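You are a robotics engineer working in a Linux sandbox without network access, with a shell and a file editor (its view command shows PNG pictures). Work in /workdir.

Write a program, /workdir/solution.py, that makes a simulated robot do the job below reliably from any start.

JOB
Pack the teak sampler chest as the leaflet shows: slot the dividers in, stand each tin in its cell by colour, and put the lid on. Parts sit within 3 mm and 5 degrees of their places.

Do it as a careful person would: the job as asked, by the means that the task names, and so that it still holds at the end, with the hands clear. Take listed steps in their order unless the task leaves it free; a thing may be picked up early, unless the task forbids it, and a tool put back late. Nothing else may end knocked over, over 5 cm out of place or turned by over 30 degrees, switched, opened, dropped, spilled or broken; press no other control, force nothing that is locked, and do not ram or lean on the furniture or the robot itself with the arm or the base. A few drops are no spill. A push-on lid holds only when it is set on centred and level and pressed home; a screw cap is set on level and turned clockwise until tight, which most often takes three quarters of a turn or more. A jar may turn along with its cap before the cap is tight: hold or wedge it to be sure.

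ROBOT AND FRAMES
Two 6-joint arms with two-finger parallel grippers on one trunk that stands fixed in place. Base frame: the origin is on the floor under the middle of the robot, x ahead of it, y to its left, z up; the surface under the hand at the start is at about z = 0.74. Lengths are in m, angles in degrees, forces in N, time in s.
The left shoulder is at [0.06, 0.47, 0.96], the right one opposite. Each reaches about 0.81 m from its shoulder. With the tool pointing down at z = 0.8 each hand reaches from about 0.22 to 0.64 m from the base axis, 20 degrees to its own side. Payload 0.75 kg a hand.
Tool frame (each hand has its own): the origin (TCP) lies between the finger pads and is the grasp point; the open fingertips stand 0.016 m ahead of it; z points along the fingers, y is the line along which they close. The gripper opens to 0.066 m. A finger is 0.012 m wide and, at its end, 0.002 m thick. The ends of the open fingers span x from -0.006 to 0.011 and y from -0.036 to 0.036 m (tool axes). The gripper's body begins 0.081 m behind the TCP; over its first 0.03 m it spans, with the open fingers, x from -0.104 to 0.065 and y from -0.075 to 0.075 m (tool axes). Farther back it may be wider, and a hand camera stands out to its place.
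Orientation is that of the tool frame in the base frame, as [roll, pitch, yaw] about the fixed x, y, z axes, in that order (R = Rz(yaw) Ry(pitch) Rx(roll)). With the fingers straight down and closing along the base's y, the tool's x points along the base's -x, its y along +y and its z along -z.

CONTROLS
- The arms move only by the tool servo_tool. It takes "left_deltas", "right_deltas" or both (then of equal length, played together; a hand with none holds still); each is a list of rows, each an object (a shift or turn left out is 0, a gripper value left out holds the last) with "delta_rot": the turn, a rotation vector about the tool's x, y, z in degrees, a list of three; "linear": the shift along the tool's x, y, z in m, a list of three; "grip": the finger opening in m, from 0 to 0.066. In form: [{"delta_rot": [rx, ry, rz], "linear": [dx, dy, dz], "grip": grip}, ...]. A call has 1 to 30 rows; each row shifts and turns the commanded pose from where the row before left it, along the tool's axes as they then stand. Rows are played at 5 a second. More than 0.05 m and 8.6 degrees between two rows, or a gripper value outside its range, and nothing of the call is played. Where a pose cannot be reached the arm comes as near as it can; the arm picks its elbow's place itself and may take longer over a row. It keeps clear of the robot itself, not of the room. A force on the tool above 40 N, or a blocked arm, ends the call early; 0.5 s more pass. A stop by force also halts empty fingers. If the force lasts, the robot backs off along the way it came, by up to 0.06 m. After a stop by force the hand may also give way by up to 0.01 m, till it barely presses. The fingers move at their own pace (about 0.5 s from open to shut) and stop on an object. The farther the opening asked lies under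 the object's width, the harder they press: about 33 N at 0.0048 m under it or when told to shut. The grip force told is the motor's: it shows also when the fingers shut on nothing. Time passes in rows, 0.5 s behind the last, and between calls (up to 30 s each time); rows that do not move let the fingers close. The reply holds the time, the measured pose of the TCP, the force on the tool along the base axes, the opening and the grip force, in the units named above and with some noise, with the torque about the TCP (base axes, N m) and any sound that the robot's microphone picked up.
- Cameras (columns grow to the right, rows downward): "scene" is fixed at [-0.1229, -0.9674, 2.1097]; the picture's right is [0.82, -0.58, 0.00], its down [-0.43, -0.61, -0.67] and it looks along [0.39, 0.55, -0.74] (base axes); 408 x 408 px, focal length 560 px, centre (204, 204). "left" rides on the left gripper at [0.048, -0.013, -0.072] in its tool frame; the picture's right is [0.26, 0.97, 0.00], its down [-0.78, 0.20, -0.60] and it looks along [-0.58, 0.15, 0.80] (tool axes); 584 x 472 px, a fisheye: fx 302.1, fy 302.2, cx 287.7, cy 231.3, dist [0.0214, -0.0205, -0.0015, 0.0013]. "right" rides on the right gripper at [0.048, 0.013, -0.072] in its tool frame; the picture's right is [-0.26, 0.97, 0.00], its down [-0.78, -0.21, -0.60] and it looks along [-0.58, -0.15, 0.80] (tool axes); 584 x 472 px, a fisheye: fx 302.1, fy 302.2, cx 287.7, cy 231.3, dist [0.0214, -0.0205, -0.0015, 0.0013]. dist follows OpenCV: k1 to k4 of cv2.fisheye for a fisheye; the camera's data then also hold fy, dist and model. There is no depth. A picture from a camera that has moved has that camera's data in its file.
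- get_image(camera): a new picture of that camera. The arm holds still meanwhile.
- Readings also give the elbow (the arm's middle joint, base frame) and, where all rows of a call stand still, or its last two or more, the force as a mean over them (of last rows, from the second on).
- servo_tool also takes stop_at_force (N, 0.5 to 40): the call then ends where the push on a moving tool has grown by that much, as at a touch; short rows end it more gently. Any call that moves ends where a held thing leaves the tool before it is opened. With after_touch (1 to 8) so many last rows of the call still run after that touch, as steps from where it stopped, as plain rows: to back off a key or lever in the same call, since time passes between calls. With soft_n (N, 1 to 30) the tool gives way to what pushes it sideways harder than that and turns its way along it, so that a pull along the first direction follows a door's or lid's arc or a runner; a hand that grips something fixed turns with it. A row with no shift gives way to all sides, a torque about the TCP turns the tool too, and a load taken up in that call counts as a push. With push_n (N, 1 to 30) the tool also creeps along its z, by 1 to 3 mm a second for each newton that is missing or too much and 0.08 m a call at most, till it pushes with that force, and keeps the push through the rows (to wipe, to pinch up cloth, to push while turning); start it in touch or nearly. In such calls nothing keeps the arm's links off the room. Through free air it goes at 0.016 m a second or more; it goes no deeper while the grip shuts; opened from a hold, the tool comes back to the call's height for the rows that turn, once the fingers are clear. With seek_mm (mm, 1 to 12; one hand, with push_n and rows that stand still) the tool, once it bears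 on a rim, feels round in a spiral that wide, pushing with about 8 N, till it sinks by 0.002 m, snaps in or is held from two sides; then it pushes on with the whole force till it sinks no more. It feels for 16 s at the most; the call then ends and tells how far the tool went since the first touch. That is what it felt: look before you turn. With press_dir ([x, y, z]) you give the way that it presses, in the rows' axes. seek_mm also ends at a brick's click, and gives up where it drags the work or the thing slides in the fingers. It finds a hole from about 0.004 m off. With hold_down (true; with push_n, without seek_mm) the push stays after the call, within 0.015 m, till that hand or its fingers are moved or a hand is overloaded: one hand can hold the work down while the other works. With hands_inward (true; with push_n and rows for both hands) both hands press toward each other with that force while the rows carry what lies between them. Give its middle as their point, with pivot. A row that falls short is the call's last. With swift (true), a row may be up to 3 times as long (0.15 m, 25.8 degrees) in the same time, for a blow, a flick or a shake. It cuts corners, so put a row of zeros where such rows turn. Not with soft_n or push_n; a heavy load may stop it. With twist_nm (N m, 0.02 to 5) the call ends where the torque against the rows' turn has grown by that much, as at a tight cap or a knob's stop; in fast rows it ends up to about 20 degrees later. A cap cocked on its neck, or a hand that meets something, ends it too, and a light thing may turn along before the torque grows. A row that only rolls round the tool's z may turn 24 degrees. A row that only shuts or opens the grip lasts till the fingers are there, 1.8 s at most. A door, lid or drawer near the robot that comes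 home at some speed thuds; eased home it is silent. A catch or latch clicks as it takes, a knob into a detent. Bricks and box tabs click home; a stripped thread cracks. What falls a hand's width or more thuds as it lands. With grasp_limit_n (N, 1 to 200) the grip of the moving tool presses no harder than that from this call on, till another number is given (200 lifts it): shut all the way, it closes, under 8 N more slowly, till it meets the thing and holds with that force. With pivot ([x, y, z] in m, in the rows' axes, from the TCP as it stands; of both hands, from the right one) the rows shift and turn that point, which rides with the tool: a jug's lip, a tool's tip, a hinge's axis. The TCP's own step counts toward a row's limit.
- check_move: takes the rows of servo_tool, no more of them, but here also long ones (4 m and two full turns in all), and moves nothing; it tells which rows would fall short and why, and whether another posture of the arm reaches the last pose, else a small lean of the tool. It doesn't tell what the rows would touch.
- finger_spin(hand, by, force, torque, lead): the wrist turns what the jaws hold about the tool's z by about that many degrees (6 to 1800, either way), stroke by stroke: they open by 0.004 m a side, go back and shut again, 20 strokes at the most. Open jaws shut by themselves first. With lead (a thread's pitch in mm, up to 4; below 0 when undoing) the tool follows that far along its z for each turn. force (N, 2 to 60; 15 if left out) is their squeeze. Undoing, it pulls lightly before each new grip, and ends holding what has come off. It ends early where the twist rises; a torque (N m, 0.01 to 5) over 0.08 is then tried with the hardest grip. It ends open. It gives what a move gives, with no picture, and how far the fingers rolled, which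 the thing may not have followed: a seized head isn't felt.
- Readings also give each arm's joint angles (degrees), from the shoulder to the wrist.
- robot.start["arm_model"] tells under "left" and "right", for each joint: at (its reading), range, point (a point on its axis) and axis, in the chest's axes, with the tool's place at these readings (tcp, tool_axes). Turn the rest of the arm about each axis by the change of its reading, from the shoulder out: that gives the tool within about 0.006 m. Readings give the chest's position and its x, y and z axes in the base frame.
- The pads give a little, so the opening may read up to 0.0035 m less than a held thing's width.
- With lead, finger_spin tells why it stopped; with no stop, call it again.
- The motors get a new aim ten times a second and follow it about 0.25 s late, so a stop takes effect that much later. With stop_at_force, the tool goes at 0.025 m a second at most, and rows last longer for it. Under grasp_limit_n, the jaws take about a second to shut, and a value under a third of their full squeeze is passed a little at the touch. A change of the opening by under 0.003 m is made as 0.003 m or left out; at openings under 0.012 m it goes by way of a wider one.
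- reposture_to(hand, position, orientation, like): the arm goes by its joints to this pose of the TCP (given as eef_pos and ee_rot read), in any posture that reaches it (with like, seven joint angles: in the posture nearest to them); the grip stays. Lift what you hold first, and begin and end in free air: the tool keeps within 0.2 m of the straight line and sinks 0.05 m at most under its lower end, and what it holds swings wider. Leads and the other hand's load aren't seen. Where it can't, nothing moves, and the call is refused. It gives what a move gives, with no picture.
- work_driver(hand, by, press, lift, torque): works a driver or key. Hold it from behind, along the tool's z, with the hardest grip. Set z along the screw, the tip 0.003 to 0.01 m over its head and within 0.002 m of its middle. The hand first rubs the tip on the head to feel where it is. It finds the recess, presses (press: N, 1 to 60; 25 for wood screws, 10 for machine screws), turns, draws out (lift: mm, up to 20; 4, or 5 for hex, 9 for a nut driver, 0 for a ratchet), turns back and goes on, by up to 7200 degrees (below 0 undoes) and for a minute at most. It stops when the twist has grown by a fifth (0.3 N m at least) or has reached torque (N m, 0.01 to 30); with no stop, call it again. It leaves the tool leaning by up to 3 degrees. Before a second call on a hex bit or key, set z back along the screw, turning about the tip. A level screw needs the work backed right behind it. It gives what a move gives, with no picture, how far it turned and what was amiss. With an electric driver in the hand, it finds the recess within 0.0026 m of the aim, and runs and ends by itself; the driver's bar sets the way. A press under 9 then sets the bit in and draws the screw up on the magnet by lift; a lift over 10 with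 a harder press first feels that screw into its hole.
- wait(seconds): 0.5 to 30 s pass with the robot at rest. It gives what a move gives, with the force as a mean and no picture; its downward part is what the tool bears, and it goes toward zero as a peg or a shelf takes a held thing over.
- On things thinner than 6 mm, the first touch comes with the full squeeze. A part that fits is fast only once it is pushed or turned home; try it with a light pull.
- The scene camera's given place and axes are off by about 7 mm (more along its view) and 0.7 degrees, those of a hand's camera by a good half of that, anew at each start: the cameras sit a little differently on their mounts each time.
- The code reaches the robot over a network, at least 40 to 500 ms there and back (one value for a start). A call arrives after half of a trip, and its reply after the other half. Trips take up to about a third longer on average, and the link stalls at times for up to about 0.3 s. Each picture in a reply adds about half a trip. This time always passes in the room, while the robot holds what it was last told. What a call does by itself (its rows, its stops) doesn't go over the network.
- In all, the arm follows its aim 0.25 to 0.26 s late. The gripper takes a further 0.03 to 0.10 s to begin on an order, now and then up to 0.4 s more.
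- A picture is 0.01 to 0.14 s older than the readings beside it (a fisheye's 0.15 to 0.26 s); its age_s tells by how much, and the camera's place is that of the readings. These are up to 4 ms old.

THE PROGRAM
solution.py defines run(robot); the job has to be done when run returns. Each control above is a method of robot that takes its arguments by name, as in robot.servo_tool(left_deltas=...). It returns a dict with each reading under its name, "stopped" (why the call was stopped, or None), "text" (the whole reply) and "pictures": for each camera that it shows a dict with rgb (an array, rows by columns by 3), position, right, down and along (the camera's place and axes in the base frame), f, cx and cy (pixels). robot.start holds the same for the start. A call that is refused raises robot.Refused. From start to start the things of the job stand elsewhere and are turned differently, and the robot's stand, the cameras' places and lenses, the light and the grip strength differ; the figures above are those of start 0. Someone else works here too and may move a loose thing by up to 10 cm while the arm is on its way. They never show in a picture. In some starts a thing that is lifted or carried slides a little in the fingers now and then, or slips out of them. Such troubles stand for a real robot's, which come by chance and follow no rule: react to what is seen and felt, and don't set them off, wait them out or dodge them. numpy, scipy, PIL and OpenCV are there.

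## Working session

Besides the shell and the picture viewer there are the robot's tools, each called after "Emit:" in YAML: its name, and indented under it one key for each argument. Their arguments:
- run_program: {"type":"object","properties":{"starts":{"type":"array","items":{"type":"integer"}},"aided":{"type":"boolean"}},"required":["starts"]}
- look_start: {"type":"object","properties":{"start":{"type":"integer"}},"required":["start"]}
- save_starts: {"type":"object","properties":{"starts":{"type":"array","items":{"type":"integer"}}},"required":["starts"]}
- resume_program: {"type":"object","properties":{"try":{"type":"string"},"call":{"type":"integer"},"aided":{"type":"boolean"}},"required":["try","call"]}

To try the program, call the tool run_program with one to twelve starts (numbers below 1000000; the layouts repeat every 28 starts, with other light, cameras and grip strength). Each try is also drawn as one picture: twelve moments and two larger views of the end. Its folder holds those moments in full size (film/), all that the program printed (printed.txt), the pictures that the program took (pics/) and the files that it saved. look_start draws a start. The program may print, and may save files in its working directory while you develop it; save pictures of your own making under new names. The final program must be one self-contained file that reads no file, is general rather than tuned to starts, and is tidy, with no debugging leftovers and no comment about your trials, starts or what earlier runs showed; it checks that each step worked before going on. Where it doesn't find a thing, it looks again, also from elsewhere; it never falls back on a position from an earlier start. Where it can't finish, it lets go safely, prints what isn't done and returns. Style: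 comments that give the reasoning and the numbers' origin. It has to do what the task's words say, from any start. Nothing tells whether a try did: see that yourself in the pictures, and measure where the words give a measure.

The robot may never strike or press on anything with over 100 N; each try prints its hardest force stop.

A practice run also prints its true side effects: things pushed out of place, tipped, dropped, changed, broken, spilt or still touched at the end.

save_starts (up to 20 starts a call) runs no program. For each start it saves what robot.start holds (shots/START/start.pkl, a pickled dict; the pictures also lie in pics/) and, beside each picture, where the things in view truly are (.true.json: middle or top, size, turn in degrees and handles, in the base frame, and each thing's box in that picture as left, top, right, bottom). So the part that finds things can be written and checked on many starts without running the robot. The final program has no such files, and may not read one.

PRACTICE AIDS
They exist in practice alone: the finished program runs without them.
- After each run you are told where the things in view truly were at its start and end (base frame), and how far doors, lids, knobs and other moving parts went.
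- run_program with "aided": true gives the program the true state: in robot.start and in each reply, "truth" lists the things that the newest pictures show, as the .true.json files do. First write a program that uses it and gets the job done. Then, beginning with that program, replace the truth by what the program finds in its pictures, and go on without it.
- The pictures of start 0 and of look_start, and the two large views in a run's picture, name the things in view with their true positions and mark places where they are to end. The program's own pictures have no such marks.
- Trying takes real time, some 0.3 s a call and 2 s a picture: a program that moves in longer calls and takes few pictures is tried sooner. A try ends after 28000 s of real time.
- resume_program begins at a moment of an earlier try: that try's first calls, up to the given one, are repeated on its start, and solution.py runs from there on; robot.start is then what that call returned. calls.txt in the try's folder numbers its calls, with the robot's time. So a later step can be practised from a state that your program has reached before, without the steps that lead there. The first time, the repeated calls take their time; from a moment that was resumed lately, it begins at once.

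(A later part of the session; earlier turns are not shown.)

```bash
cd /workdir; cat src/30_vision.py src/40_world.py
```

```text
# ---------------------------------------------------------------------------
# Pictures
# ---------------------------------------------------------------------------

def colour_of(rgb):
    """Red over green and green over blue, as logarithms, and the brightness."""
    r, g, b = np.moveaxis(rgb + 3, -1, 0)
    return np.log(r / g), np.log(g / b), (r + g + b) / 3


def likeness(stuff, rgb):
    """How much (0 to 1) colours look like a stuff, once the table is balanced to grey.

    Shade and sheen move a colour along a = 0.55 b; across that line teak lies
    0.14 from the table, the birch dividers, the trays and all greys.
    """
    a, b, light = colour_of(rgb)
    red = a - 0.55 * b
    if stuff in (TEAK, GROOVE):
        return ramp(red, 0.02, 0.12) * ramp(red, 0.45, 0.3)
    if stuff == BIRCH:
        return ramp(b, -0.15, 0.15) * ramp(red, 0.12, 0.04) * ramp(red, -0.15, -0.07)
    if stuff in (BRASS, YELLOW):
        return ramp(b, 0.2, 0.6) * ramp(red, 0.02, -0.12) * ramp(a, -0.15, -0.02)
    if stuff == RED:
        return ramp(red, 0.2, 0.55)
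    if stuff == GREEN:
        return ramp(red, -0.1, -0.5) * ramp(a, -0.1, -0.3)
    if stuff == BLUE:
        return ramp(b, -0.25, -0.6) * ramp(a, -0.1, -0.3)
    grey = ramp(abs(red), 0.13, 0.06) * ramp(b, -0.48, -0.33)
    if stuff == WHITE:
        return grey * ramp(b, 0.0, -0.16) * ramp(light, 70, 150)
    return grey * ramp(b, 0.12, -0.02) * ramp(light, 120, 55)


def table_colour(rgb):
    """The commonest bright, warm colour of a picture that is mostly table."""
    a, b, light = colour_of(cv2.GaussianBlur(rgb.astype("f4"), (0, 0), 1.0))
    warm = (light > 80) & (a + b > 0.15)
    counts, a_bins, b_bins = np.histogram2d(a[warm], b[warm], 40, [[-0.1, 0.3], [0.05, 0.45]])
    i, j = np.unravel_index(ndimage.gaussian_filter(counts, 1.5).argmax(), counts.shape)
    return a_bins[i] + 0.005, b_bins[j] + 0.005


def camera_pose(picture):
    u, _, v = np.linalg.svd(np.stack([picture[axis] for axis in ("right", "down", "along")], 1))
    return pose(picture["position"], u @ v)


class View:
    """A picture with its lens. Points are given in the camera's axes."""

    def __init__(self, camera, picture, balance):
        self.camera, self.up = camera, camera_pose(picture)[2, :3]
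        self.focal = np.array([picture["f"], picture.get("fy", picture["f"])])
        self.centre = np.array([picture["cx"], picture["cy"]])
        self.dist = picture.get("dist")
        a, b = balance
        gains = np.exp([-a, 0, b]).astype("f4")
        self.rgb = (picture["rgb"].astype("f4") + 3) * gains - 3
        # The exposure changes from picture to picture; the table is brought to 140.
        a, b, light = colour_of(cv2.blur(self.rgb, (3, 3))[::4, ::4])
        table = (abs(a) < 0.05) & (abs(b) < 0.07) & (light > 50)
        if table.mean() > 0.05:
            self.rgb *= 140 / np.median(light[table])
        self.size = np.array(self.rgb.shape[1::-1])
        self.clear = np.ones(self.rgb.shape[:2], bool)

    def mask(self, scene):
        """The pixels that these shapes cover, with some 3 px to spare."""
        grid = np.stack(np.meshgrid(*[np.arange(1.5, n, 4) for n in self.size]), -1)
        met = np.isfinite(cast(scene, self.rays(grid.reshape(-1, 2)))[0]).reshape(grid.shape[:2])
        return cv2.resize(met.astype("f4"), tuple(self.size)) > 0.02

    def project(self, points):
        xy, z = points[..., :2], points[..., 2:]
        if self.dist is None:
            return self.centre + self.focal * xy / z
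        r = np.linalg.norm(xy, axis=-1, keepdims=True) + 1e-12
        angle = np.arctan2(r, z)
        return self.centre + self.focal * xy / r * angle * self.bulge(np.minimum(angle, 1.4))

    def bulge(self, angle):
        return np.polyval([*self.dist[::-1], 1], angle ** 2)

    def rays(self, pixels):
        xy = (pixels - self.centre) / self.focal
        r = np.linalg.norm(xy, axis=-1, keepdims=True) + 1e-12
        angle = np.arctan(r) if self.dist is None else r
        for _ in range(0 if self.dist is None else 5):
            angle = r / self.bulge(angle)
        return np.concatenate([xy / r * np.sin(angle), np.cos(angle)], -1)

    def shows(self, pixels, margin=4):
        """Within the picture and the fisheye's bright circle (318 px), and not behind fingers."""
        inside = ((pixels > margin) & (pixels < self.size - 1 - margin)).all(-1)
        column, row = np.moveaxis(np.where(inside[..., None], pixels + 0.5, 0).astype(int), -1, 0)
        return inside & self.clear[row, column] & (np.linalg.norm(pixels - self.centre, axis=-1) < 318 - margin)

    def sample(self, pixels):
        pixels = pixels.astype("f4")
        return cv2.remap(self.rgb, pixels[..., 0], pixels[..., 1], cv2.INTER_CUBIC,
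                         borderMode=cv2.BORDER_REPLICATE).clip(0)


def cast(scene, rays):
    """Depth, thing, solid, stuff and normal of what rays meet in [(shape, pose), ...]."""
    depth = np.full(len(rays), np.inf)
    thing, solid, stuff = np.full((3, len(rays)), [[-1], [-1], [NOTHING]])
    normal = np.zeros_like(rays)
    for number, (shape, T) in enumerate(scene):
        middle = apply(T, shape.middle)
        near = np.flatnonzero(middle @ middle - np.maximum(rays @ middle, 0) ** 2 < shape.radius ** 2)
        if len(near):
            t, which, face = shape.cast(inv(T)[:3, 3], rays[near] @ T[:3, :3])
            won = t < depth[near]
            at = near[won]
            depth[at], thing[at], solid[at], normal[at] = t[won], number, which[won], face[won] @ T[:3, :3].T
            stuff[at] = shape.stuff[which[won]]
    return depth, thing, solid, stuff, normal


class Outline:
    """The edges of a thing that a view should show, as points some pixels apart.

    Rays cast on both sides of each point tell whether it is hidden and which
    stuffs meet there; each normal points from the edge's own stuff outward.
    """

    def __init__(self, view, shape, T, others, spacing=4.0):
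        self.view = view
        facing = np.einsum("nkj,nj->nk", shape.faces, inv(T)[:3, 3] - shape.points) > 0
        index = np.flatnonzero((facing[:, 0] != facing[:, 1]) | (facing.all(1) & shape.sharp))
        points = apply(T, shape.points[index])
        pixels = view.project(points)
        along = view.project(points + shape.along[index] @ T[:3, :3].T * 0.1) - pixels
        length = 10 * np.linalg.norm(along, axis=1) + 1e-9
        keep = view.shows(pixels) & (np.diff(np.cumsum(length) // spacing, prepend=0) > 0)
        index, points, pixels = index[keep], points[keep], pixels[keep]
        normals = along[keep, ::-1] * (10, -10) / length[keep, None]

        sides = pixels + np.multiply.outer([-2, -0.05, 0.05, 2], normals)
        *met, faces = cast([(shape, T), *others], view.rays(sides.reshape(-1, 2)))
        met = [m.reshape(4, -1) for m in (*met, faces @ view.up, faces @ T[:3, 2])]
        depth, thing, solid = met[:3]
        own = (thing == 0) & (solid == shape.owner[index])
        turn = (own[2] & ~own[1]) | (own[2] & own[1] & (met[4][2] > met[4][1]))
        depth, thing, solid, stuff, upward, axial, own = [np.where(turn, m[::-1], m) for m in (*met, own)]
        normals[turn] *= -1

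        distance = np.linalg.norm(points, axis=1)
        open_to_view = own[1] & (depth[1:3].min(0) > distance - 1.5 * MM)
        meets_other = stuff[1] != stuff[2]
        overhangs = depth[2] > distance + 4 * MM
        self.glossy = shape.stuff[0] >= YELLOW
        crease = own[2] & (upward[1] - upward[2] > (0.2 if self.glossy else 0.5))
        clean = (stuff[0] == stuff[1]) & (stuff[3] == stuff[2])
        if shape.stuff[0] == ROBOT:
            keep = open_to_view & clean & meets_other
        else:
            clean |= (stuff[1] == GROOVE) & (stuff[2] == TEAK)
            keep = open_to_view & clean & (stuff[2] != ROBOT) & (meets_other | overhangs | crease)
        # Seen from within 26 degrees of its axis, a tin's side is a mirror.
        if self.glossy:
            keep &= (abs(axial[1]) > 0.5) | (abs(points @ T[:3, 2]) < 0.9 * distance)
        self.index = index[keep]
        self.points, self.pixels, self.normals = shape.points[self.index], pixels[keep], normals[keep]
        self.inner, self.outer = stuff[1, keep], stuff[2, keep]
        # Tops are lighter than sides, grooves and fingers darker than all around them.
        self.lighter = np.select([np.isin(self.inner, (GROOVE, ROBOT)), crease[keep]], [-1, not self.glossy], 0)
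        nudged = [view.project(apply(T @ exp6(1e-5 * e), self.points)) for e in np.eye(6)]
        self.jacobian = np.einsum("knj,nj->nk", nudged - self.pixels, self.normals) / 1e-5

    def candidates(self, reach, most=4):
        """Offsets along the normals (px) where the picture has such an edge, and their merit."""
        offsets = np.arange(-np.ceil(reach) - 2.5, np.ceil(reach) + 2.6, 0.5)
        line = self.pixels[:, None] + offsets[:, None] * self.normals[:, None]
        tangent = (self.normals[:, ::-1] * (1, -1))[:, None]
        colours = sum(self.view.sample(line + k * tangent) for k in (-1.3, 0, 1.3)) / 3
        slope = ndimage.gaussian_filter1d(colours, 1.2, axis=1, order=1)
        colours = ndimage.uniform_filter1d(colours, 3, axis=1)
        inner, outer, light = colours[:, 1:-9], colours[:, 9:-1], colours[:, 5:-5].mean(2)
        steep = np.linalg.norm(slope, axis=2)
        before, here, after = steep[:, 4:-6], steep[:, 5:-5], steep[:, 6:-4]
        merit = ramp(here / (light + 20), 0.015, 0.06) * (here > before) * (here >= after)
        merit *= slope[:, 5:-5].sum(2) * self.lighter[:, None] <= 0
        merit *= self.view.shows(line[:, 5:-5])
        for own, other in set(zip(self.inner, self.outer)):
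            rows = (self.inner == own) & (self.outer == other)
            inside, outside = likeness(own, inner[rows]), likeness(own, outer[rows])
            if own == BIRCH and other in (TEAK, GROOVE):
                # Teak in deep shade takes on the hue of birch, but is far darker.
                outside *= ramp(outer[rows].sum(2) / (inner[rows].sum(2) + 1), 0.4, 0.8)
            if own == GROOVE:
                merit[rows] *= outside
            elif own == other:
                merit[rows] *= 0.6 * (inside if self.glossy else np.minimum(inside, outside))
            else:
                merit[rows] *= ramp(inside, 0.1, 0.6) * (0.1 + 0.9 * ramp(inside - outside, 0, 0.3))
        best = np.argsort(-merit, axis=1)[:, :most]
        before, here, after, merit = [np.take_along_axis(m, best, 1) for m in (before, here, after, merit)]
        fine = 0.25 * (after - before) / np.maximum(2 * here - before - after, 1e-6)
        return offsets[5:-5][best] + fine.clip(-0.5, 0.5), merit


def settle(jacobian, offsets, merit, changes, widths):
    """Draws each of many guesses onto the edges near it, ever more narrowly.

    Changes are in units of the prior's spread. Neighbouring points err alike,
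    so each counts as if it were good to 1 px, not to the 0.3 px it scatters by.
    """
    pairs = (jacobian[:, :, None] * jacobian[:, None, :]).reshape(-1, 36)
    for width in widths:
        miss = offsets - (changes @ jacobian.T)[..., None]
        pull = merit * np.exp(-0.5 * np.minimum((miss / width) ** 2, 60))
        total = pull.sum(2)
        aim = (pull * offsets).sum(2) / (total + 1e-12)
        weight = total / (total + 0.15) / max(1.0, width) ** 2
        stiffness = (weight @ pairs).reshape(-1, 6, 6)
        changes = np.linalg.solve(stiffness + np.eye(6), ((weight * aim) @ jacobian)[..., None])[..., 0]
    miss = offsets - (changes @ jacobian.T)[..., None]
    support = (merit * np.exp(-0.5 * np.minimum((miss / max(widths[-1], 0.8)) ** 2, 60))).max(2)
    return changes, stiffness, support


Sighting = namedtuple("Sighting", "pose information pull share least points surprise")


def fit(view, shape, T, spread, others):
    """Fits a thing's pose in the camera's axes to the picture.

    spread is the covariance of T. Gives the pose, the picture's information
    about it with the pull that the prior still balances, the share of the border
    points that were found, of all and of its least found stuff, their number and
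    by how many deviations the pose lies off T; None if too little is in view.
    """
    root = np.linalg.cholesky(spread + 1e-12 * np.eye(6))
    change, chance = np.zeros(6), np.random.default_rng(0)
    for stage in range(3):
        moved = T @ exp6(root @ change)
        outline = Outline(view, shape, moved, others, spacing=(5, 4, 3)[stage])
        if len(outline.points) < 12:
            return None
        jacobian = outline.jacobian @ root
        wide = np.percentile(np.linalg.norm(jacobian, axis=1), 80)
        reach = np.clip(3 * wide, 4, 60) if stage == 0 else np.clip(wide, 3, 6) if stage == 1 else 2.5
        offsets, merit = outline.candidates(reach, 6 if reach > 10 else 3)
        offsets = offsets + (jacobian @ change)[:, None]
        if stage == 0:
            guesses = chance.normal(size=(int(np.clip(8 * wide ** 1.5, 12, 400)), 6)) * 1.2
            guesses[0] = 0
            widths = [w for w in (8, 5, 3.5, 2.5) if w < wide] + [2, 1.5]
            guesses, _, support = settle(jacobian, offsets, merit, guesses, widths)
            guesses = guesses[np.argsort((guesses ** 2).sum(1) - 2 * support.sum(1))[:30]]
            widths = [1.5, 1.2, 1, 1, 0.8]
        else:
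            guesses, widths = change[None], [1.2, 1, 0.8, 0.7, 0.6, 0.6]
        guesses, stiffness, support = settle(jacobian, offsets, merit, guesses, widths)
        best = np.argmax(2 * support.sum(1) - (guesses ** 2).sum(1))
        change = guesses[best]
    unroot = np.linalg.inv(root)
    fit.last = outline, offsets - (jacobian @ change)[:, None], merit, support[best]
    border = outline.inner != outline.outer
    groups = [border & (outline.inner == stuff) for stuff in set(shape.stuff)]
    shares = [support[best, group].mean() for group in groups if group.sum() >= 12]
    if not shares:
        return None
    return Sighting(T @ exp6(root @ change), unroot.T @ stiffness[best] @ unroot, unroot.T @ change,
                    support[best, border].mean(), min(shares), border.sum(), np.linalg.norm(change))


CELL = 2.5 * MM
GRID = np.stack(np.meshgrid(np.arange(0.16, 0.76, CELL), np.arange(-0.62, 0.62, CELL), indexing="ij"), -1)


def likely_places(view, camera, stuffs, floor, sizes, most=6):
    """Where on a floor a thing may be: [(score, x, y, yaw), ...].

    sizes holds heights and half sizes in mm. The footprint is where the picture
    shows the thing's stuff at all these heights; that map is matched with a
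    rectangle (or, for one half size, a disc) and a clear margin round it.
    """
    heights, half = floor + np.array(sizes[0]) * MM, np.array(sizes[1]) * MM
    like = np.max([likeness(stuff, cv2.GaussianBlur(view.rgb, (0, 0), 0.7)) for stuff in stuffs], 0) - 0.5
    footprint = np.inf
    for z in heights:
        pixels = view.project(apply(inv(camera), np.dstack([GRID, np.full(GRID.shape[:2], z)]))).astype("f4")
        seen = cv2.remap(like, pixels[..., 0], pixels[..., 1], cv2.INTER_LINEAR) * view.shows(pixels)
        # Closing fills in the leaf on a tin, the knob on the lid and the dividers in the chest.
        footprint = np.minimum(footprint, cv2.morphologyEx(seen, cv2.MORPH_CLOSE, np.ones((5, 5))))
    steps = np.arange(-np.ceil(np.linalg.norm(half) / CELL) - 7, np.ceil(np.linalg.norm(half) / CELL) + 8) * CELL
    x, y = np.meshgrid(steps, steps, indexing="ij")
    thin = min(half) < 15 * MM
    yaws = [0.0] if len(half) == 1 else np.arange(0, 180, 4 if thin else 9) * DEG
    scores = []
    for yaw in yaws:
        along, across = x * np.cos(yaw) + y * np.sin(yaw), y * np.cos(yaw) - x * np.sin(yaw)
        beyond = (np.hypot(x, y) - half[0] if len(half) == 1
                  else np.maximum(abs(along) - half[0], abs(across) - half[1]))
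        inside, margin = beyond < 0, (beyond > 5 * MM) & (beyond < 15 * MM)
        if len(half) == 2:
            margin = margin + 3.0 * (margin & (abs(across) < half[1]) & thin)
        scores.append(cv2.filter2D(footprint, -1, (inside / inside.sum() - margin / margin.sum()).astype("f4"),
                                   borderType=cv2.BORDER_CONSTANT))
    score, which = np.max(scores, 0), np.argmax(scores, 0)
    peaks = np.argwhere((score == ndimage.maximum_filter(score, 13)) & (score > 0.3))
    return sorted(((score[i, j], *GRID[i, j], yaws[which[i, j]]) for i, j in peaks), reverse=True)[:most]


# ---------------------------------------------------------------------------
# What is known of the world: one Kalman filter over the arms' errors, the
# cameras' mounts and the things' poses. Seeing a thing that stands level on
# the table thus also calibrates the arm that looks.
# ---------------------------------------------------------------------------

SIDES = ("left", "right")
# Each joint reads off by a constant, and by some play that changes as it moves.
JOINT_OFFSET = np.array([1.6, 0.8, 0.8, 3.2, 2.2, 2.2]) * DEG
JOINT_PLAY = np.array([0.1, 0.1, 0.1, 0.3, 0.25, 0.2]) * DEG


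def spread(shift, turn):
    """A covariance from deviations in mm and degrees (one each, or one an axis)."""
    return np.diag(np.r_[np.ones(3) * shift * MM, np.ones(3) * turn * DEG] ** 2)


class World:
    def __init__(self):
        self.value, self.slot, self.parent, self.shape = {}, {}, {}, {}
        self.covariance = np.zeros((0, 0))
        self.joints, self.opening = {}, {}
        for side in SIDES:
            self.put((side, "offset"), np.zeros(6), np.diag(JOINT_OFFSET ** 2))
            self.put((side, "play"), np.zeros(6), np.diag(JOINT_PLAY ** 2))

    def put(self, name, value, covariance, parent=None):
        """Forgets what was known of name and starts it afresh."""
        if name not in self.slot:
            self.slot[name] = slice(len(self.covariance), len(self.covariance) + 6)
            self.covariance = np.pad(self.covariance, (0, 6))
        at = self.slot[name]
        self.covariance[at] = self.covariance[:, at] = 0
        self.covariance[at, at] = covariance
        self.value[name], self.parent[name] = value, parent

    def lose(self, name):
        """Keeps of a thing only where it last was, as a place to begin the search."""
        self.put(name, self.where(name), spread(1, 1))
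        self.shape.pop(name, None)

    def loosen(self, name, covariance):
        self.covariance[self.slot[name], self.slot[name]] += covariance

    def sliding(self, name, shift, turn):
        """The spread, in a thing's own axes, of its sliding on the table however it lies."""
        return carried(spread((shift, shift, 0), (0, 0, turn)), pose(axes=self.where(name)[:3, :3]))

    def nudge(self, name, shift, turn):
        self.loosen(name, self.sliding(name, shift, turn))

    def turn_about(self, name, half_turn):
        """Gives a thing the other axes in which its outline is the same."""
        at = self.slot[name]
        self.value[name] = self.value[name] @ half_turn
        self.covariance[at] = carry(half_turn) @ self.covariance[at]
        self.covariance[:, at] = self.covariance[:, at] @ carry(half_turn).T

    def arm_read(self, side, joints, opening):
        moved = abs(joints - self.joints.get(side, joints))
        kept = np.exp(-(moved + 0.2 * moved.max()) / (5 * DEG))
        at = self.slot[side, "play"]
        self.covariance[at] *= kept[:, None]
        self.covariance[:, at] *= kept
        self.covariance[at, at] += np.diag((1 - kept ** 2) * JOINT_PLAY ** 2)
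        self.value[side, "play"] = self.value[side, "play"] * kept
        self.joints[side], self.opening[side] = joints, opening

    def joint_error(self, side):
        return self.value[side, "offset"] + self.value[side, "play"]

    def frame(self, name):
        """A tool's, camera's or thing's pose in the base frame, and its Jacobian."""
        J = np.zeros((6, len(self.covariance)))
        if name is None:
            return np.eye(4), J
        if name in SIDES:
            q = self.joints[name] + self.joint_error(name)
            J[:, self.slot[name, "offset"]] = J[:, self.slot[name, "play"]] = joint_jacobian(name, q)
            return tool_pose(name, q), J
        above, J = self.frame(self.parent[name])
        J = carry(self.value[name]) @ J
        J[:, self.slot[name]] += np.eye(6)
        return above @ self.value[name], J

    def where(self, name):
        return self.frame(name)[0]

    def between(self, base, name):
        (A, JA), (B, JB) = self.frame(base), self.frame(name)
        T = inv(A) @ B
        return T, JB - carry(T) @ JA

    def doubt(self, base, name):
        J = self.between(base, name)[1]
        return J @ self.covariance @ J.T

    def absorb(self, base, name, seen, information, pull=np.zeros(6)):
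        """Takes in that name was seen at a pose in base's axes (iterated Kalman update)."""
        before, step = dict(self.value), np.zeros(len(self.covariance))
        for _ in range(3):
            T, J = self.between(base, name)
            shared = self.covariance @ J.T
            gain = shared @ np.linalg.inv(np.eye(6) + information @ (J @ shared + spread(0.1, 0.04)))
            step = gain @ (information @ (log6(inv(T) @ seen) + J @ step) + pull)
            for key, value in before.items():
                part = step[self.slot[key]]
                self.value[key] = value + part if value.ndim == 1 else value @ exp6(part)
        self.covariance -= gain @ information @ shared.T
        self.covariance = (self.covariance + self.covariance.T) / 2

    def shape_of(self, name):
        return gripper_shape(round(self.opening[name], 4)) if name in SIDES else self.shape[name]

    def scene(self, camera, without=()):
        """The grippers and things as [(shape, pose in the camera's axes), ...]."""
        to_camera = inv(self.where(camera))
        return [(self.shape_of(name), to_camera @ self.where(name))
                for name in (*SIDES, *self.shape) if name not in without]

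    def gap(self, points, names):
        """The least distance from these points to the named things or grippers."""
        return min([self.shape_of(name).gap(apply(inv(self.where(name)), points)) for name in names], default=1.0)

    def sight(self, view, name, slack=spread(0.6, 0.3)):
        return fit(view, self.shape_of(name), self.between(view.camera, name)[0],
                   self.doubt(view.camera, name) + slack, self.scene(view.camera, [name]))
```

```bash
cd /workdir; cat src/50_arm.py src/60_parts.py
```

```text
# ---------------------------------------------------------------------------
# Moving an arm. A joint stays where it is until its command is a band's width
# away, so the command is laid at the band's edge on the side it is to go to.
# ---------------------------------------------------------------------------

# Command less reading for a joint going down and going up, from slow sweeps.
BAND = np.array([[-0.12, -2.7, -0.9, -0.08, -0.25, -0.15],
                 [0.18, -0.35, 0.0, 0.12, 0.25, 0.18]]) * DEG
# The joints' ranges, less room for the band and short of a straight elbow or wrist.
RANGE = np.array([[-170, -25, 24, -125, 15, -165], [170, 67, 140, 125, 118, 165]]) * DEG
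WIDE = 0.066
STILL = {"linear": [0, 0, 0]}


class Setback(Exception):
    """A step did not work; it may be tried again from a fresh look."""


class Defeat(Exception):
    """The job cannot be finished."""


def pose_read(reply, side):
    turn = Rotation.from_euler("xyz", reply[side + "_ee_rot"], degrees=True)
    return pose(reply[side + "_eef_pos"], turn.as_matrix())


class Arm:
    def __init__(self, robot, world, side, hear):
        self.robot, self.world, self.side, self.hear = robot, world, side, hear
        self.camera, self.outward = (side, "camera"), np.sign(SHOULDER[side][1])
        self.band = BAND.copy()
        self.command = self.held = self.width = self.plan = None

    @property
    def joints(self):
        return self.world.joints[self.side]

    @property
    def tool(self):
        return self.world.where(self.side)

    @property
    def opening(self):
        return self.world.opening[self.side]

    def joints_to(self, T):
        """What the joints will read when the tool truly is at T."""
        return joints_for(self.side, T) - self.world.joint_error(self.side)

    def strain(self, T):
        """0 with all joints in the middle of their ranges, 1 with one at an end."""
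        return (abs(2 * self.joints_to(T) - RANGE.sum(0)) / (RANGE[1] - RANGE[0])).max()

    def reaches(self, T):
        """Nearer than 0.255 m to the base's axis the hand would meet the trunk."""
        return np.hypot(*T[:2, 3]) > 0.255 and self.strain(T) < 1

    def resync(self, T=None):
        """Rows only add to the command; a move to a stated pose, by default the present one, makes it known."""
        for _ in range(3):
            self.command = tool_pose(self.side, self.joints + self.band.mean(0)) if T is None else T
            turn = Rotation.from_matrix(self.command[:3, :3]).as_euler("xyz", degrees=True)
            try:
                return self.hear(self.robot.reposture_to(hand=self.side, position=self.command[:3, 3].tolist(),
                                                         orientation=turn.tolist()))
            except self.robot.Refused:
                NOTE("phase", text="REFUSED resync")
                self.hear(self.robot.servo_tool(**{self.side + "_deltas": [{"linear": [0, 0, -0.03]}, STILL, STILL]}))
        raise Defeat(f"the {self.side} arm is stuck")

    def serve(self, rows, **options):
        """One call; after a stop, or a push of the robot's own, the command is made known again."""
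        reply = self.robot.servo_tool(**{self.side + "_deltas": rows}, **options)
        self.hear(reply)
        stopped = reply["stopped"] or any(key.startswith(self.side + " hand") for key in reply)
        if stopped or "push_n" in options:
            NOTE("stopped" if stopped else "pushed", text=reply["text"])
            self.resync()
        if self.held and self.opening < self.width / 2:
            name, self.held = self.held, None
            self.world.lose(name)
            raise Setback(f"the {name} slipped out of the fingers")
        if stopped:
            raise Setback(f"the {self.side} arm was stopped")

    def play(self, commands, grip=None, rest=0):
        """Plays commanded joint angles as rows."""
        rows = []
        for q in commands:
            whole = log6(inv(self.command) @ tool_pose(self.side, q))
            parts = int(max(np.linalg.norm(whole[:3]) / 0.049, np.linalg.norm(whole[3:]) / (8.4 * DEG))) + 1
            start = self.command
            for part in range(1, parts + 1):
                T = start @ exp6(whole * part / parts)
                row, self.command = log6(inv(self.command) @ T), T
                rows.append({"linear": row[:3].tolist(), "delta_rot": (row[3:] / DEG).tolist()})
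        rows += [dict(STILL) for _ in range(rest)]
        if grip is not None:
            rows[0]["grip"] = grip
        for first in range(0, len(rows), 30):
            self.serve(rows[first:first + 30])

    def lag(self):
        return joints_for(self.side, self.command) - self.joints

    def follow(self, path, grip=None, free=True, rest=2):
        """Goes through joint readings; a joint with next to no way to go is left stuck.

        The shoulder then stays at its band's edge, ready to go on; the others would creep there.
        """
        way = np.diff([self.joints, *path], axis=0)
        lag, going, commands = self.band.mean(0), np.zeros(6, int), []
        lag[1] = self.lag()[1]
        moves = abs(way).sum(0) > 0.04 * DEG
        for q, step in zip(path, way):
            going = np.where(moves & (abs(step) > 0.04 * DEG / len(path)), np.sign(step), going).astype(int)
            lag = np.where(going != 0, self.band[(going > 0) * 1, range(6)], lag)
            commands.append(np.where(moves, q, self.joints) + lag)
        self.play(commands, grip, rest)
        # Moves through free air correct the bands; one that falls over 1.2 degrees short has met something.
        miss = (self.lag() - lag) * abs(going)
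        if free and (miss * going).max() < 1.2 * DEG:
            self.band[(going > 0) * 1, range(6)] += 0.3 * miss.clip(-0.5 * DEG, 0.5 * DEG)
            self.band[(going < 0) * 1, range(6)] += 0.1 * miss.clip(-0.5 * DEG, 0.5 * DEG)
        NOTE("move", side=self.side, miss=self.joints - path[-1], way=way.sum(0), rows=len(path))

    def go(self, T, pace=0.035, **how):
        """Takes the TCP straight to T; the tool turns as the joints' own blend would."""
        first, last = self.joints, self.joints_to(T)
        a, b = tool_pose(self.side, first), tool_pose(self.side, last)
        turn = abs((last - first) @ [-1, 0, 0, 0, 0, 1]) + abs(last - first)[3:5].max() / 2
        count = int(max(np.linalg.norm(b[:3, 3] - a[:3, 3]) / pace, turn / (7 * DEG))) + 1
        path = [joints_for(self.side, pose(a[:3, 3] + (b[:3, 3] - a[:3, 3]) * t,
                                           tool_pose(self.side, first + (last - first) * t)[:3, :3]))
                for t in np.arange(1, count) / count]
        self.follow([*path, last], **how)

    def back_off(self):
        self.go(self.tool @ pose((0, 0, -0.07)), pace=0.015, free=False)

    def miss(self, T):
        """How far (m) and by what angle the tool is from T."""
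        off = log6(inv(self.tool) @ T)
        return np.linalg.norm(off[:3]), np.linalg.norm(off[3:])

    def grip(self, opening, **options):
        self.serve([{"grip": opening}, *[STILL] * 2], **options)

    def relax(self):
        """A joint creeps while its command lies at the band's edge, and stays put in the middle."""
        self.play([self.joints + self.band.mean(0)], rest=1)

    def press(self, force):
        """Pushes straight down for 2 s."""
        self.serve([STILL] * 10, push_n=force, press_dir=(-self.tool[2, :3]).tolist())


# ---------------------------------------------------------------------------
# The parts, in the leaflet's order. The chest's x runs along it and its brass
# plate, the front, is on its -y side; the cells are 54 mm apart.
# ---------------------------------------------------------------------------

FLOOR = 12.4                # mm, of the chest, over the table


@dataclass
class Part:
    """Lengths in mm and angles in degrees, in the part's own axes."""
    shape: Shape
    footprint: tuple        # heights and half sizes of the patch that is searched for
    holds: list             # x, y, z of the fingertips and the way the hand faces
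    opening: float          # of the fingers on the way down
    leeway: float           # by how much they may miss the hold
    squeeze: float          # N
    play: tuple             # by how much it may shift and turn between the pads at a touch
    seat: tuple = None      # in the chest's axes
    facings: tuple = ()     # the ways the hand may face there
    tight: tuple = None     # by how much it may be off along and across as it enters
    watched: bool = False   # whether the other hand's camera is needed to put it in
    fallen: tuple = ()      # footprints after a fall, each with its stances: (roll about x, give or take, lift)
    along: tuple = ()       # where along its length a fallen one can be taken
    mark: tuple = ()        # flat patches (normal, points) with something that shows which end is up


def divider(shape, length, notches, notch_heights, holds, along, **more):
    """It stands between blocks 10 mm high, and may come down on them or lean on them."""
    strip = [(notch + x, z) for notch in notches for x in range(-9, 10) for z in notch_heights]
    return Part(shape, ((8, 28), (length / 2, 3)), holds, opening=30, leeway=1.5, squeeze=15, play=(0.5, 1),
                watched=True, along=along, mark=[((0, s, 0), [(x, 2 * s, z) for x, z in strip]) for s in (-1, 1)],
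                fallen=[(((18, 34), (length / 2, 3)), [(0, 2, 10), (0, 10, 6), (-30, 10, 0), (30, 10, 0)]),
                        (((9,), (length / 2, 13)), [(65, 10, 0), (90, 10, 1), (90, 10, 9), (115, 10, 0)])], **more)


def short_divider(x):
    """Held 18 mm off its middle, so that the fingers come down beside the long one."""
    return divider(SHORT, 110, [0], range(3, 14, 2), [(-18, 0, 19, 0), (18, 0, 19, 180)], (-48, -20, 20, 48),
                   seat=(x, 0, FLOOR), facings=(90, -90), tight=(0.6, 0.35))


def tin(colour, column, row):
    """The fingers stand on the cell's diagonal, where the neighbours leave room."""
    leaf = [(x, y, 58) for x in range(-14, 15, 2) for y in range(-14, 15, 2) if np.hypot(x, y) < 15]
    return Part(tin_shape(colour), ((12, 57), (21,)), [(0, 0, 43, yaw) for yaw in range(0, 360, 15)],
                opening=66, leeway=2.5, squeeze=10, play=(0.4, 0.2), seat=(54 * column, 27 * row, FLOOR),
                facings=(45, 135, -45, -135), tight=(1.8, 1.8), along=(-11, 0), mark=[((0, 0, 1), leaf)],
                fallen=[(((20, 60), (20,)), [(0, 1, 3)]), (((13, 31), (19, 29)), [(90, 4, 0)])])


PARTS = {
    "chest": Part(CHEST, ((5, 44), (88, 61)), [(0, y, 25, yaw) for y in both(58) for yaw in (0, 180)]
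                  + [(x, 0, 25, yaw) for x in both(85) for yaw in (90, -90)],
                  opening=46, leeway=4, squeeze=40, play=(1, 1)),
    "long divider": divider(LONG, 164, both(27), range(19, 30, 2), [(0, 0, 19, 0), (0, 0, 19, 180)],
                            (-72, -55, 55, 72), seat=(0, 0, FLOOR), facings=(0, 180), tight=(0.7, 0.35)),
    "first short divider": short_divider(-27),
    "second short divider": short_divider(27),
    "yellow tin": tin(YELLOW, -1, 1), "black tin": tin(BLACK, 0, 1), "red tin": tin(RED, 1, 1),
    "blue tin": tin(BLUE, -1, -1), "white tin": tin(WHITE, 0, -1), "green tin": tin(GREEN, 1, -1),
    "lid": Part(LID, ((3, 39), (90, 63)), [(0, 0, 45, 0), (0, 0, 45, 180)], opening=50, leeway=1.5,
                squeeze=20, play=(0.5, 1), seat=(0, 0, 40), facings=(0, 180), watched=True,
                fallen=[(((8, 44), (90, 63)), [(0, 4, 3)])]),
}
TINS = [name for name in PARTS if name.endswith("tin")]
FINGERTIPS = np.array([3.7, 0, 16]) * MM
TRAY_FLOOR = TABLE + 4 * MM
RIM = 48 * MM               # of the chest, over the table


def hold_pose(hold, lean):
    """The tool's pose in the thing's axes; it leans about the line along which it closes."""
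    return pose(np.array(hold[:3]) * MM, pointing(hold[3] * DEG, lean * DEG)) @ pose(-FINGERTIPS)


def seat_pose(name):
    return flat(*np.array(PARTS[name].seat) * MM, PARTS[name].facings[0] * DEG)


def raised(T, by):
    return pose((0, 0, by)) @ T


def rolled(shape, angle):
    """A turn about the x axis through a shape's middle."""
    return pose(shape.middle) @ exp6([0, 0, 0, angle, 0, 0]) @ pose(-shape.middle)


def lowest(shape, T):
    return apply(T, shape.corners)[:, 2].min()


def width_between(shape, held):
    """How wide a shape, at this pose in the tool's axes, is between the pads."""
    x, y, z = (apply(held, shape.points) - FINGERTIPS).T
    return np.ptp(y[(abs(x) < 6 * MM) & (abs(y) < WIDE / 2) & (z < 0)])


def lying(T):
    return abs(T[2, 2]) < np.cos(50 * DEG)
```

```bash
cd /workdir; cat src/70_eyes.py
```

```text
# ---------------------------------------------------------------------------
# Looking for things and at them
# ---------------------------------------------------------------------------

OVER_ALL = 0.828    # clears the tallest things: the lid's knob (0.806) and a tin in its cell (0.811)
CLEAR = 0.86        # so does an empty hand with its TCP at this height, uncalibrated as it may be
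FOUND = 0.36        # share of its outline that a thing shows at least where it really is
SURE = 0.55         # and more than this if it also lies as it is thought to
MARKED = 0.25       # a leaf or a notch gives its patch more contrast than this, grain and sheen less
# Spots to look at; between them they cover the table in reach.
SPOTS = [(0.55, 0.02), (0.55, -0.27), (0.55, 0.3), (0.35, -0.02), (0.36, -0.25), (0.36, 0.25),
         (0.5, -0.47), (0.5, 0.47), (0.55, -0.12), (0.55, 0.14)]


class Eyes:
    def __init__(self, robot):
        self.robot, self.world = robot, World()
        self.arms = {side: Arm(robot, self.world, side, self.hear) for side in SIDES}
        self.hear(robot.start)
        self.mount, self.balance = {}, {}
        self.unsure = {"chest"}     # things that may be the other way round
        self.astray = set()         # things that were not in their place when last in view
        for side, arm in self.arms.items():
            self.mount[side] = inv(pose_read(robot.start, side)) @ camera_pose(robot.start["pictures"][side])
            self.world.put(arm.camera, self.mount[side], spread((3, 3, 6), 0.25), side)

    def hear(self, reply):
        for side in SIDES:
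            self.world.arm_read(side, joints_for(side, pose_read(reply, side)), reply[side + "_grip_width"])

    def other(self, arm):
        return self.arms["left" if arm.side == "right" else "right"]

    def on(self, parent):
        """The known things that lie in the chest or, for None, about the table."""
        return [name for name in self.world.shape if self.world.parent[name] == parent]

    def tins_in(self):
        return [name for name in self.on("chest") if name in TINS]

    def picture(self, arm, masked=True):
        picture = self.robot.get_image(camera=arm.side)["pictures"][arm.side]
        if arm.side not in self.balance:
            self.balance[arm.side] = table_colour(picture["rgb"])
        view = View(arm.camera, picture, self.balance[arm.side])
        if masked:
            view.clear = ~view.mask(self.world.scene(arm.camera, without=PARTS))
        return view

    def home(self, arm):
        return pose((0.27, arm.outward * 0.33, 0.94), pointing(0))

    def begin(self):
        """Brings both arms to a known command, and measures the cameras' mounts on the fingers."""
        for arm in self.arms.values():
            arm.resync(self.home(arm))
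            arm.grip(WIDE)
            view = self.picture(arm, masked=False)
            self.world.absorb(arm.camera, arm.side, *self.world.sight(view, arm.side, 0)[:3])

    def rise(self, arm):
        """Goes straight up till the hand, and what it holds, can pass over everything."""
        lack = CLEAR - arm.tool[2, 3]
        if arm.held:
            lack = OVER_ALL - lowest(PARTS[arm.held].shape, self.world.where(arm.held))
        if lack > 0.006:
            arm.go(raised(arm.tool, lack), pace=0.015, free=False)
        return arm.tool[2, 3] + min(lack, 0)

    def travel(self, arm, T):
        """Up, across and down; an empty hand opens on the way."""
        how = {"pace": 0.025} if arm.held else {"grip": WIDE}
        if np.linalg.norm(T[:2, 3] - arm.tool[:2, 3]) > 0.02 or arm.miss(T)[1] > 15 * DEG:
            height = self.rise(arm)
            if T[2, 3] < height - 0.006:
                arm.go(raised(T, height - T[2, 3]), **how)
        arm.go(T, **how)

    def park(self, arm):
        if arm.miss(self.home(arm))[0] > 0.03:
            self.travel(arm, self.home(arm))

    def vantage(self, arm, spot, distance):
        """A pose from which the spot shows just under the gap between the open fingers."""
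        target = np.array([*spot, TABLE + 0.03])
        toward = target - SHOULDER[arm.side]
        ray = np.array([-0.36, 0.13 * arm.outward, 0.92])
        for lean in (0, 8, 16, 24, 32):
            axes = pointing(np.arctan2(toward[1], toward[0]), lean * DEG)
            T = pose(target - axes @ (self.mount[arm.side][:3, 3] + distance * ray), axes)
            if arm.reaches(T):
                return T
        return None

    def look_at(self, spot, distance, arm=None):
        """A view of a spot by this hand, else by the nearest empty one; None if neither gets there."""
        for arm in [arm] if arm else sorted(self.arms.values(), key=lambda a: -spot[1] * a.outward):
            T = self.vantage(arm, spot, distance)
            if T is not None and not arm.held:
                if np.linalg.norm(self.other(arm).tool[:2, 3] - T[:2, 3]) < 0.3:
                    self.park(self.other(arm))
                self.travel(arm, T)
                return self.picture(arm)
        return None

    def refit(self, view, name, sighting):
        """Tries whether a thing that fits badly has been nudged, or has slid and swung between the pads.

        A swing shows little to the hand that holds the part, so the other hand's pictures are always tried for one.
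        """
        world, parent, surprising = self.world, self.world.parent[name], sighting.surprise > 3.5
        poor = sighting.share < 0.5 or surprising
        if not (poor or parent in SIDES and parent != view.camera[0]):
            return sighting
        slack = world.sliding(name, 3 if parent else 8, 5) + spread(1, 0.5)
        if parent in SIDES:
            slack = carried(spread((5, 0.5, 5), (1, 6, 2)), world.value[name])
        wider = world.sight(view, name, slack)
        if wider and wider.share > max(0.48, sighting.share + (-0.03 if surprising else 0.12)) and (poor or wider.points > 30):
            NOTE("phase", text=f"    wider {name} {sighting.share:.2f} {wider.share:.2f} {(log6(inv(world.between(view.camera, name)[0]) @ wider.pose) / np.repeat([MM, DEG], 3)).round(1)}")
            world.loosen(name, slack)
            return wider
        return sighting

    def see(self, view, names):
        """Fits the named things where they are thought to be: {name: whether it is there} for those in view."""
        world, there = self.world, {}
        for name in names:
            sighting = world.sight(view, name)
            if sighting and (world.parent[name] != "chest" or name in TINS):
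                sighting = self.refit(view, name, sighting)
            NOTE("see", thing=name, sighting=sighting, before=world.between(view.camera, name)[0])
            if sighting:
                there[name] = sighting.share > FOUND
                (self.astray.discard if there[name] else self.astray.add)(name)
            if there.get(name):
                world.absorb(view.camera, name, *sighting[:3])
                if name in self.unsure:
                    self.find_front(view) if name == "chest" else self.find_top(view, name)
        NOTE("state", eyes=self, view=view)
        return there

    def patch(self, view, T, normal, points):
        """The colours of a flat patch (mm, in T's axes); None unless it is in plain view at over 20 degrees."""
        points = apply(T, np.array(points) * MM)
        distance, pixels = np.linalg.norm(points, axis=1), view.project(points)
        rays = points / distance[:, None]
        plain = view.shows(pixels) & (cast(self.world.scene(view.camera), rays)[0] > distance - 2 * MM)
        if plain.mean() < 0.7 or (rays @ T[:3, :3] @ normal).mean() > -0.35:
            return None
        return view.sample(pixels[None, plain])[0]

    def find_front(self, view):
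        """Turns the chest's axes so that the brass plate is at -y, once a long side is in plain view."""
        T = self.world.between(view.camera, "chest")[0]
        side = np.sign(inv(T)[1, 3])
        colours = self.patch(view, T, (0, side, 0), [(x, 64 * side, z) for x in range(-20, 21, 2) for z in range(16, 27, 2)])
        if colours is not None:
            a, b, _ = colour_of(colours)
            NOTE("front", red=np.median(a - 0.55 * b), b=np.median(b), side=side)
            self.unsure.remove("chest")
            if (np.median(a - 0.55 * b) < 0.02) == (side > 0):
                self.world.turn_about("chest", flat(0, 0, 0, np.pi))

    def find_top(self, view, name):
        """Tells a fallen part's top from its foot by the leaf or the notches, once either end is in plain view."""
        part, T = PARTS[name], self.world.between(view.camera, name)[0]
        contrasts = np.full(2, np.nan)
        for end, (normal, points) in product((0, 1), part.mark):
            colours = self.patch(view, T @ rolled(part.shape, end * np.pi), normal, points)
            if colours is not None:
                light = np.percentile(colours, (8, 92), axis=0) + 30
                contrasts[end] = np.log(light[1] / light[0]).max()
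        NOTE("top", thing=name, contrasts=contrasts)
        marked, plain = np.nan_to_num(contrasts, nan=MARKED)
        if abs(marked - plain) > 0.08:
            self.unsure.remove(name)
            if plain > marked:
                self.world.turn_about(name, rolled(part.shape, np.pi))
                self.world.loosen(name, spread(2, 0))

    def has_knob(self, view, T):
        """The lid has the chest's outline; only its brass knob tells it from that."""
        colours = self.patch(view, T, (0, 0, 1), list(product(range(-6, 7, 3), range(-6, 7, 3), [62])))
        return colours is not None and likeness(BRASS, colours).mean() > 0.25

    def guesses(self, view, name, fell_at):
        """Where a thing may be, going by its colour: (score, pose, its spread, whether it stands level)."""
        part, world, camera = PARTS[name], self.world, self.world.where(view.camera)
        inside = self.tins_in() if name == "chest" else []
        stuffs = {PARTS[thing].shape.stuff[0] for thing in (name, *inside)}
        floor = TABLE if name == "chest" else TRAY_FLOOR
        tilt = np.sqrt(np.diag(world.doubt(None, view.camera))[3:].max()) / DEG
        for score, x, y, yaw in likely_places(view, camera, stuffs, floor, part.footprint):
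            if score > 0.5:
                yield score + 0.1, flat(x, y, floor, yaw), spread(5 + tilt, (0.5 + tilt, 0.5 + tilt, 5)), True
        if fell_at is None:
            return
        # What has fallen may have dropped into its seat, or lie on the table or on top of the chest.
        chest = world.where("chest")
        yield 0.8, chest @ seat_pose(name), spread(2.5, 1), False
        for (footprint, stances), on_chest in product(part.fallen, (False, True)):
            floor = TABLE + 42 * MM if on_chest else TRAY_FLOOR
            near, reach = (chest[:2, 3], 0.1) if on_chest else (fell_at, 0.5 if name in TINS else 0.25)
            places = likely_places(view, camera, stuffs, floor, footprint)
            for (score, x, y, yaw), (roll, sway, lift) in product(places, stances):
                if score > 0.35 and np.linalg.norm(near - (x, y)) < reach:
                    T = rolled(part.shape, roll * DEG)
                    T = flat(x, y, floor + lift * MM - lowest(part.shape, T), yaw) @ T
                    T[:2, 3] += (x, y) - apply(T, part.shape.middle)[:2]
                    about_middle = pose(-part.shape.middle, rolled(part.shape, roll * DEG)[:3, :3])
                    yield score, T, carried(spread(5, (sway, min(sway, 4), 5)), about_middle), False

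    def spot(self, view, name, within=1.0):
        """Looks all over a picture for a thing that is not where it was, or not yet known."""
        part, world, camera = PARTS[name], self.world, self.world.where(view.camera)
        last = world.where(name) if name in world.value else None
        fallen = last is not None and name not in world.shape and name != "chest"
        inside = self.on("chest") if name == "chest" else []
        scene = world.scene(view.camera, {name, *inside, *self.astray})
        if part.shape.stuff[0] == BIRCH:
            # One divider's outline fits well on another, so those accounted for are blanked out.
            view = copy(view)
            view.clear = view.clear & ~view.mask([entry for entry in scene if entry[0].stuff[0] == BIRCH])
        found, teak = [], part.shape.stuff[0] == TEAK
        for score, T, doubt, level in self.guesses(view, name, last[:2, 3] if fallen else None):
            # Seen at under 22 degrees, a place on the table cannot be told from the room behind it.
            ray = camera[:3, 3] - T[:3, 3]
            if ray[2] < 0.37 * np.linalg.norm(ray) or last is not None and np.linalg.norm(last[:2, 3] - T[:2, 3]) > within:
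                continue
            if last is not None and level:
                T = T @ flat(0, 0, 0, np.pi * (last[:2, 0] @ T[:2, 0] < 0))
            contents = [(world.shape[other], inv(camera) @ T @ world.value[other]) for other in inside]
            sighting = fit(view, part.shape, inv(camera) @ T, doubt, scene + contents)
            NOTE("spot", thing=name, at=(score, *T[:2, 3], yaw_of(T)), sighting=sighting, askew=not level and (round(np.arccos(T[2, 2]) / DEG), round(lowest(part.shape, T), 3)))
            if (sighting and sighting.share > FOUND + 0.1 and sighting.least > 0.25 and sighting.points > (60 if teak else 24)
                    and (not teak or self.has_knob(view, sighting.pose) == (name == "lid"))):
                found.append((sighting.share + score / 2, sighting, T, doubt, level))
        if found:
            _, sighting, T, doubt, level = max(found, key=lambda entry: entry[0])
            if fallen and name not in TINS:
                doubt = doubt + spread(0, 3)
            elif level:
                seen = camera @ sighting.pose
                T = flat(*seen[:2, 3], T[2, 3], yaw_of(seen))
                doubt = spread((60, 60, 0.2), (0.1, 0.1, 20)) if name == "chest" else spread((60, 60, 1.5), (0.5, 0.5, 20))
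            world.shape[name] = part.shape
            world.put(name, T, doubt)
            world.absorb(view.camera, name, *sighting[:3])
            self.astray.discard(name)
            if fallen and part.mark:
                self.unsure.add(name)
                self.find_top(view, name)
            NOTE("phase", text=f"    spotted {name} {world.where(name)[:3, 3].round(3)} {level} {np.arccos(world.where(name)[2, 2].clip(-1, 1)) / DEG:.0f} {sighting.share:.2f} {sighting.points}")
        return bool(found)

    def survey(self, view):
        """Checks all that lies about; gives what was seen, and whether any of it had been moved or is new.

        The lid is looked for first, so that it is not taken for the chest.
        """
        for name in self.on(None):
            self.world.nudge(name, 1, 0.5)
        there = self.see(view, self.on(None))
        news = [name for name in there if not there[name] and self.spot(view, name, within=0.13)]
        news += [name for name in sorted(PARTS, key=lambda name: name != "lid")
                 if name not in self.world.value and self.spot(view, name)]
        NOTE("state", eyes=self, view=view)
        return there | dict.fromkeys(news, True), bool(news)

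    def examine(self, name):
        """Looks at a fallen part from other sides, as one picture may mislead about its height, tilt and top."""
        for shift in ((-0.04, 0.11), (-0.04, -0.11), (-0.07, 0), (0, 0)):
            view = self.look_at(self.world.where(name)[:2, 3] + shift, 0.23)
            if view is None:
                continue
            self.see(view, [other for other in self.on(None) if other != name])
            sighting = self.world.sight(view, name) if name in self.world.shape else None
            if sighting and sighting.share > SURE:
                self.see(view, [name])
                if name not in self.unsure:
                    return
            elif sighting or name not in self.world.shape:
                self.world.lose(name)
                self.spot(view, name, within=0.13)
                NOTE("state", eyes=self, view=view)

    def search(self, name):
        """Looks at one spot after another, first where the thing was last seen."""
        world, spots, lost = self.world, SPOTS, name in self.world.value
        NOTE("phase", text=f"search {name}")
        if lost:
            last = world.where(name)[:2, 3]
            spots = [last, *sorted(SPOTS, key=lambda spot: np.linalg.norm(spot - last))]
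        for distance, spot in product((0.32, 0.25), spots):
            view = self.look_at(spot, distance)
            if view is None:
                continue
            self.survey(view)
            if lost and self.spot(view, name) and name != "chest":
                NOTE("state", eyes=self, view=view)
                self.examine(name)
            if name in world.shape:
                return
        raise Defeat(f"the {name} is nowhere to be seen")
```

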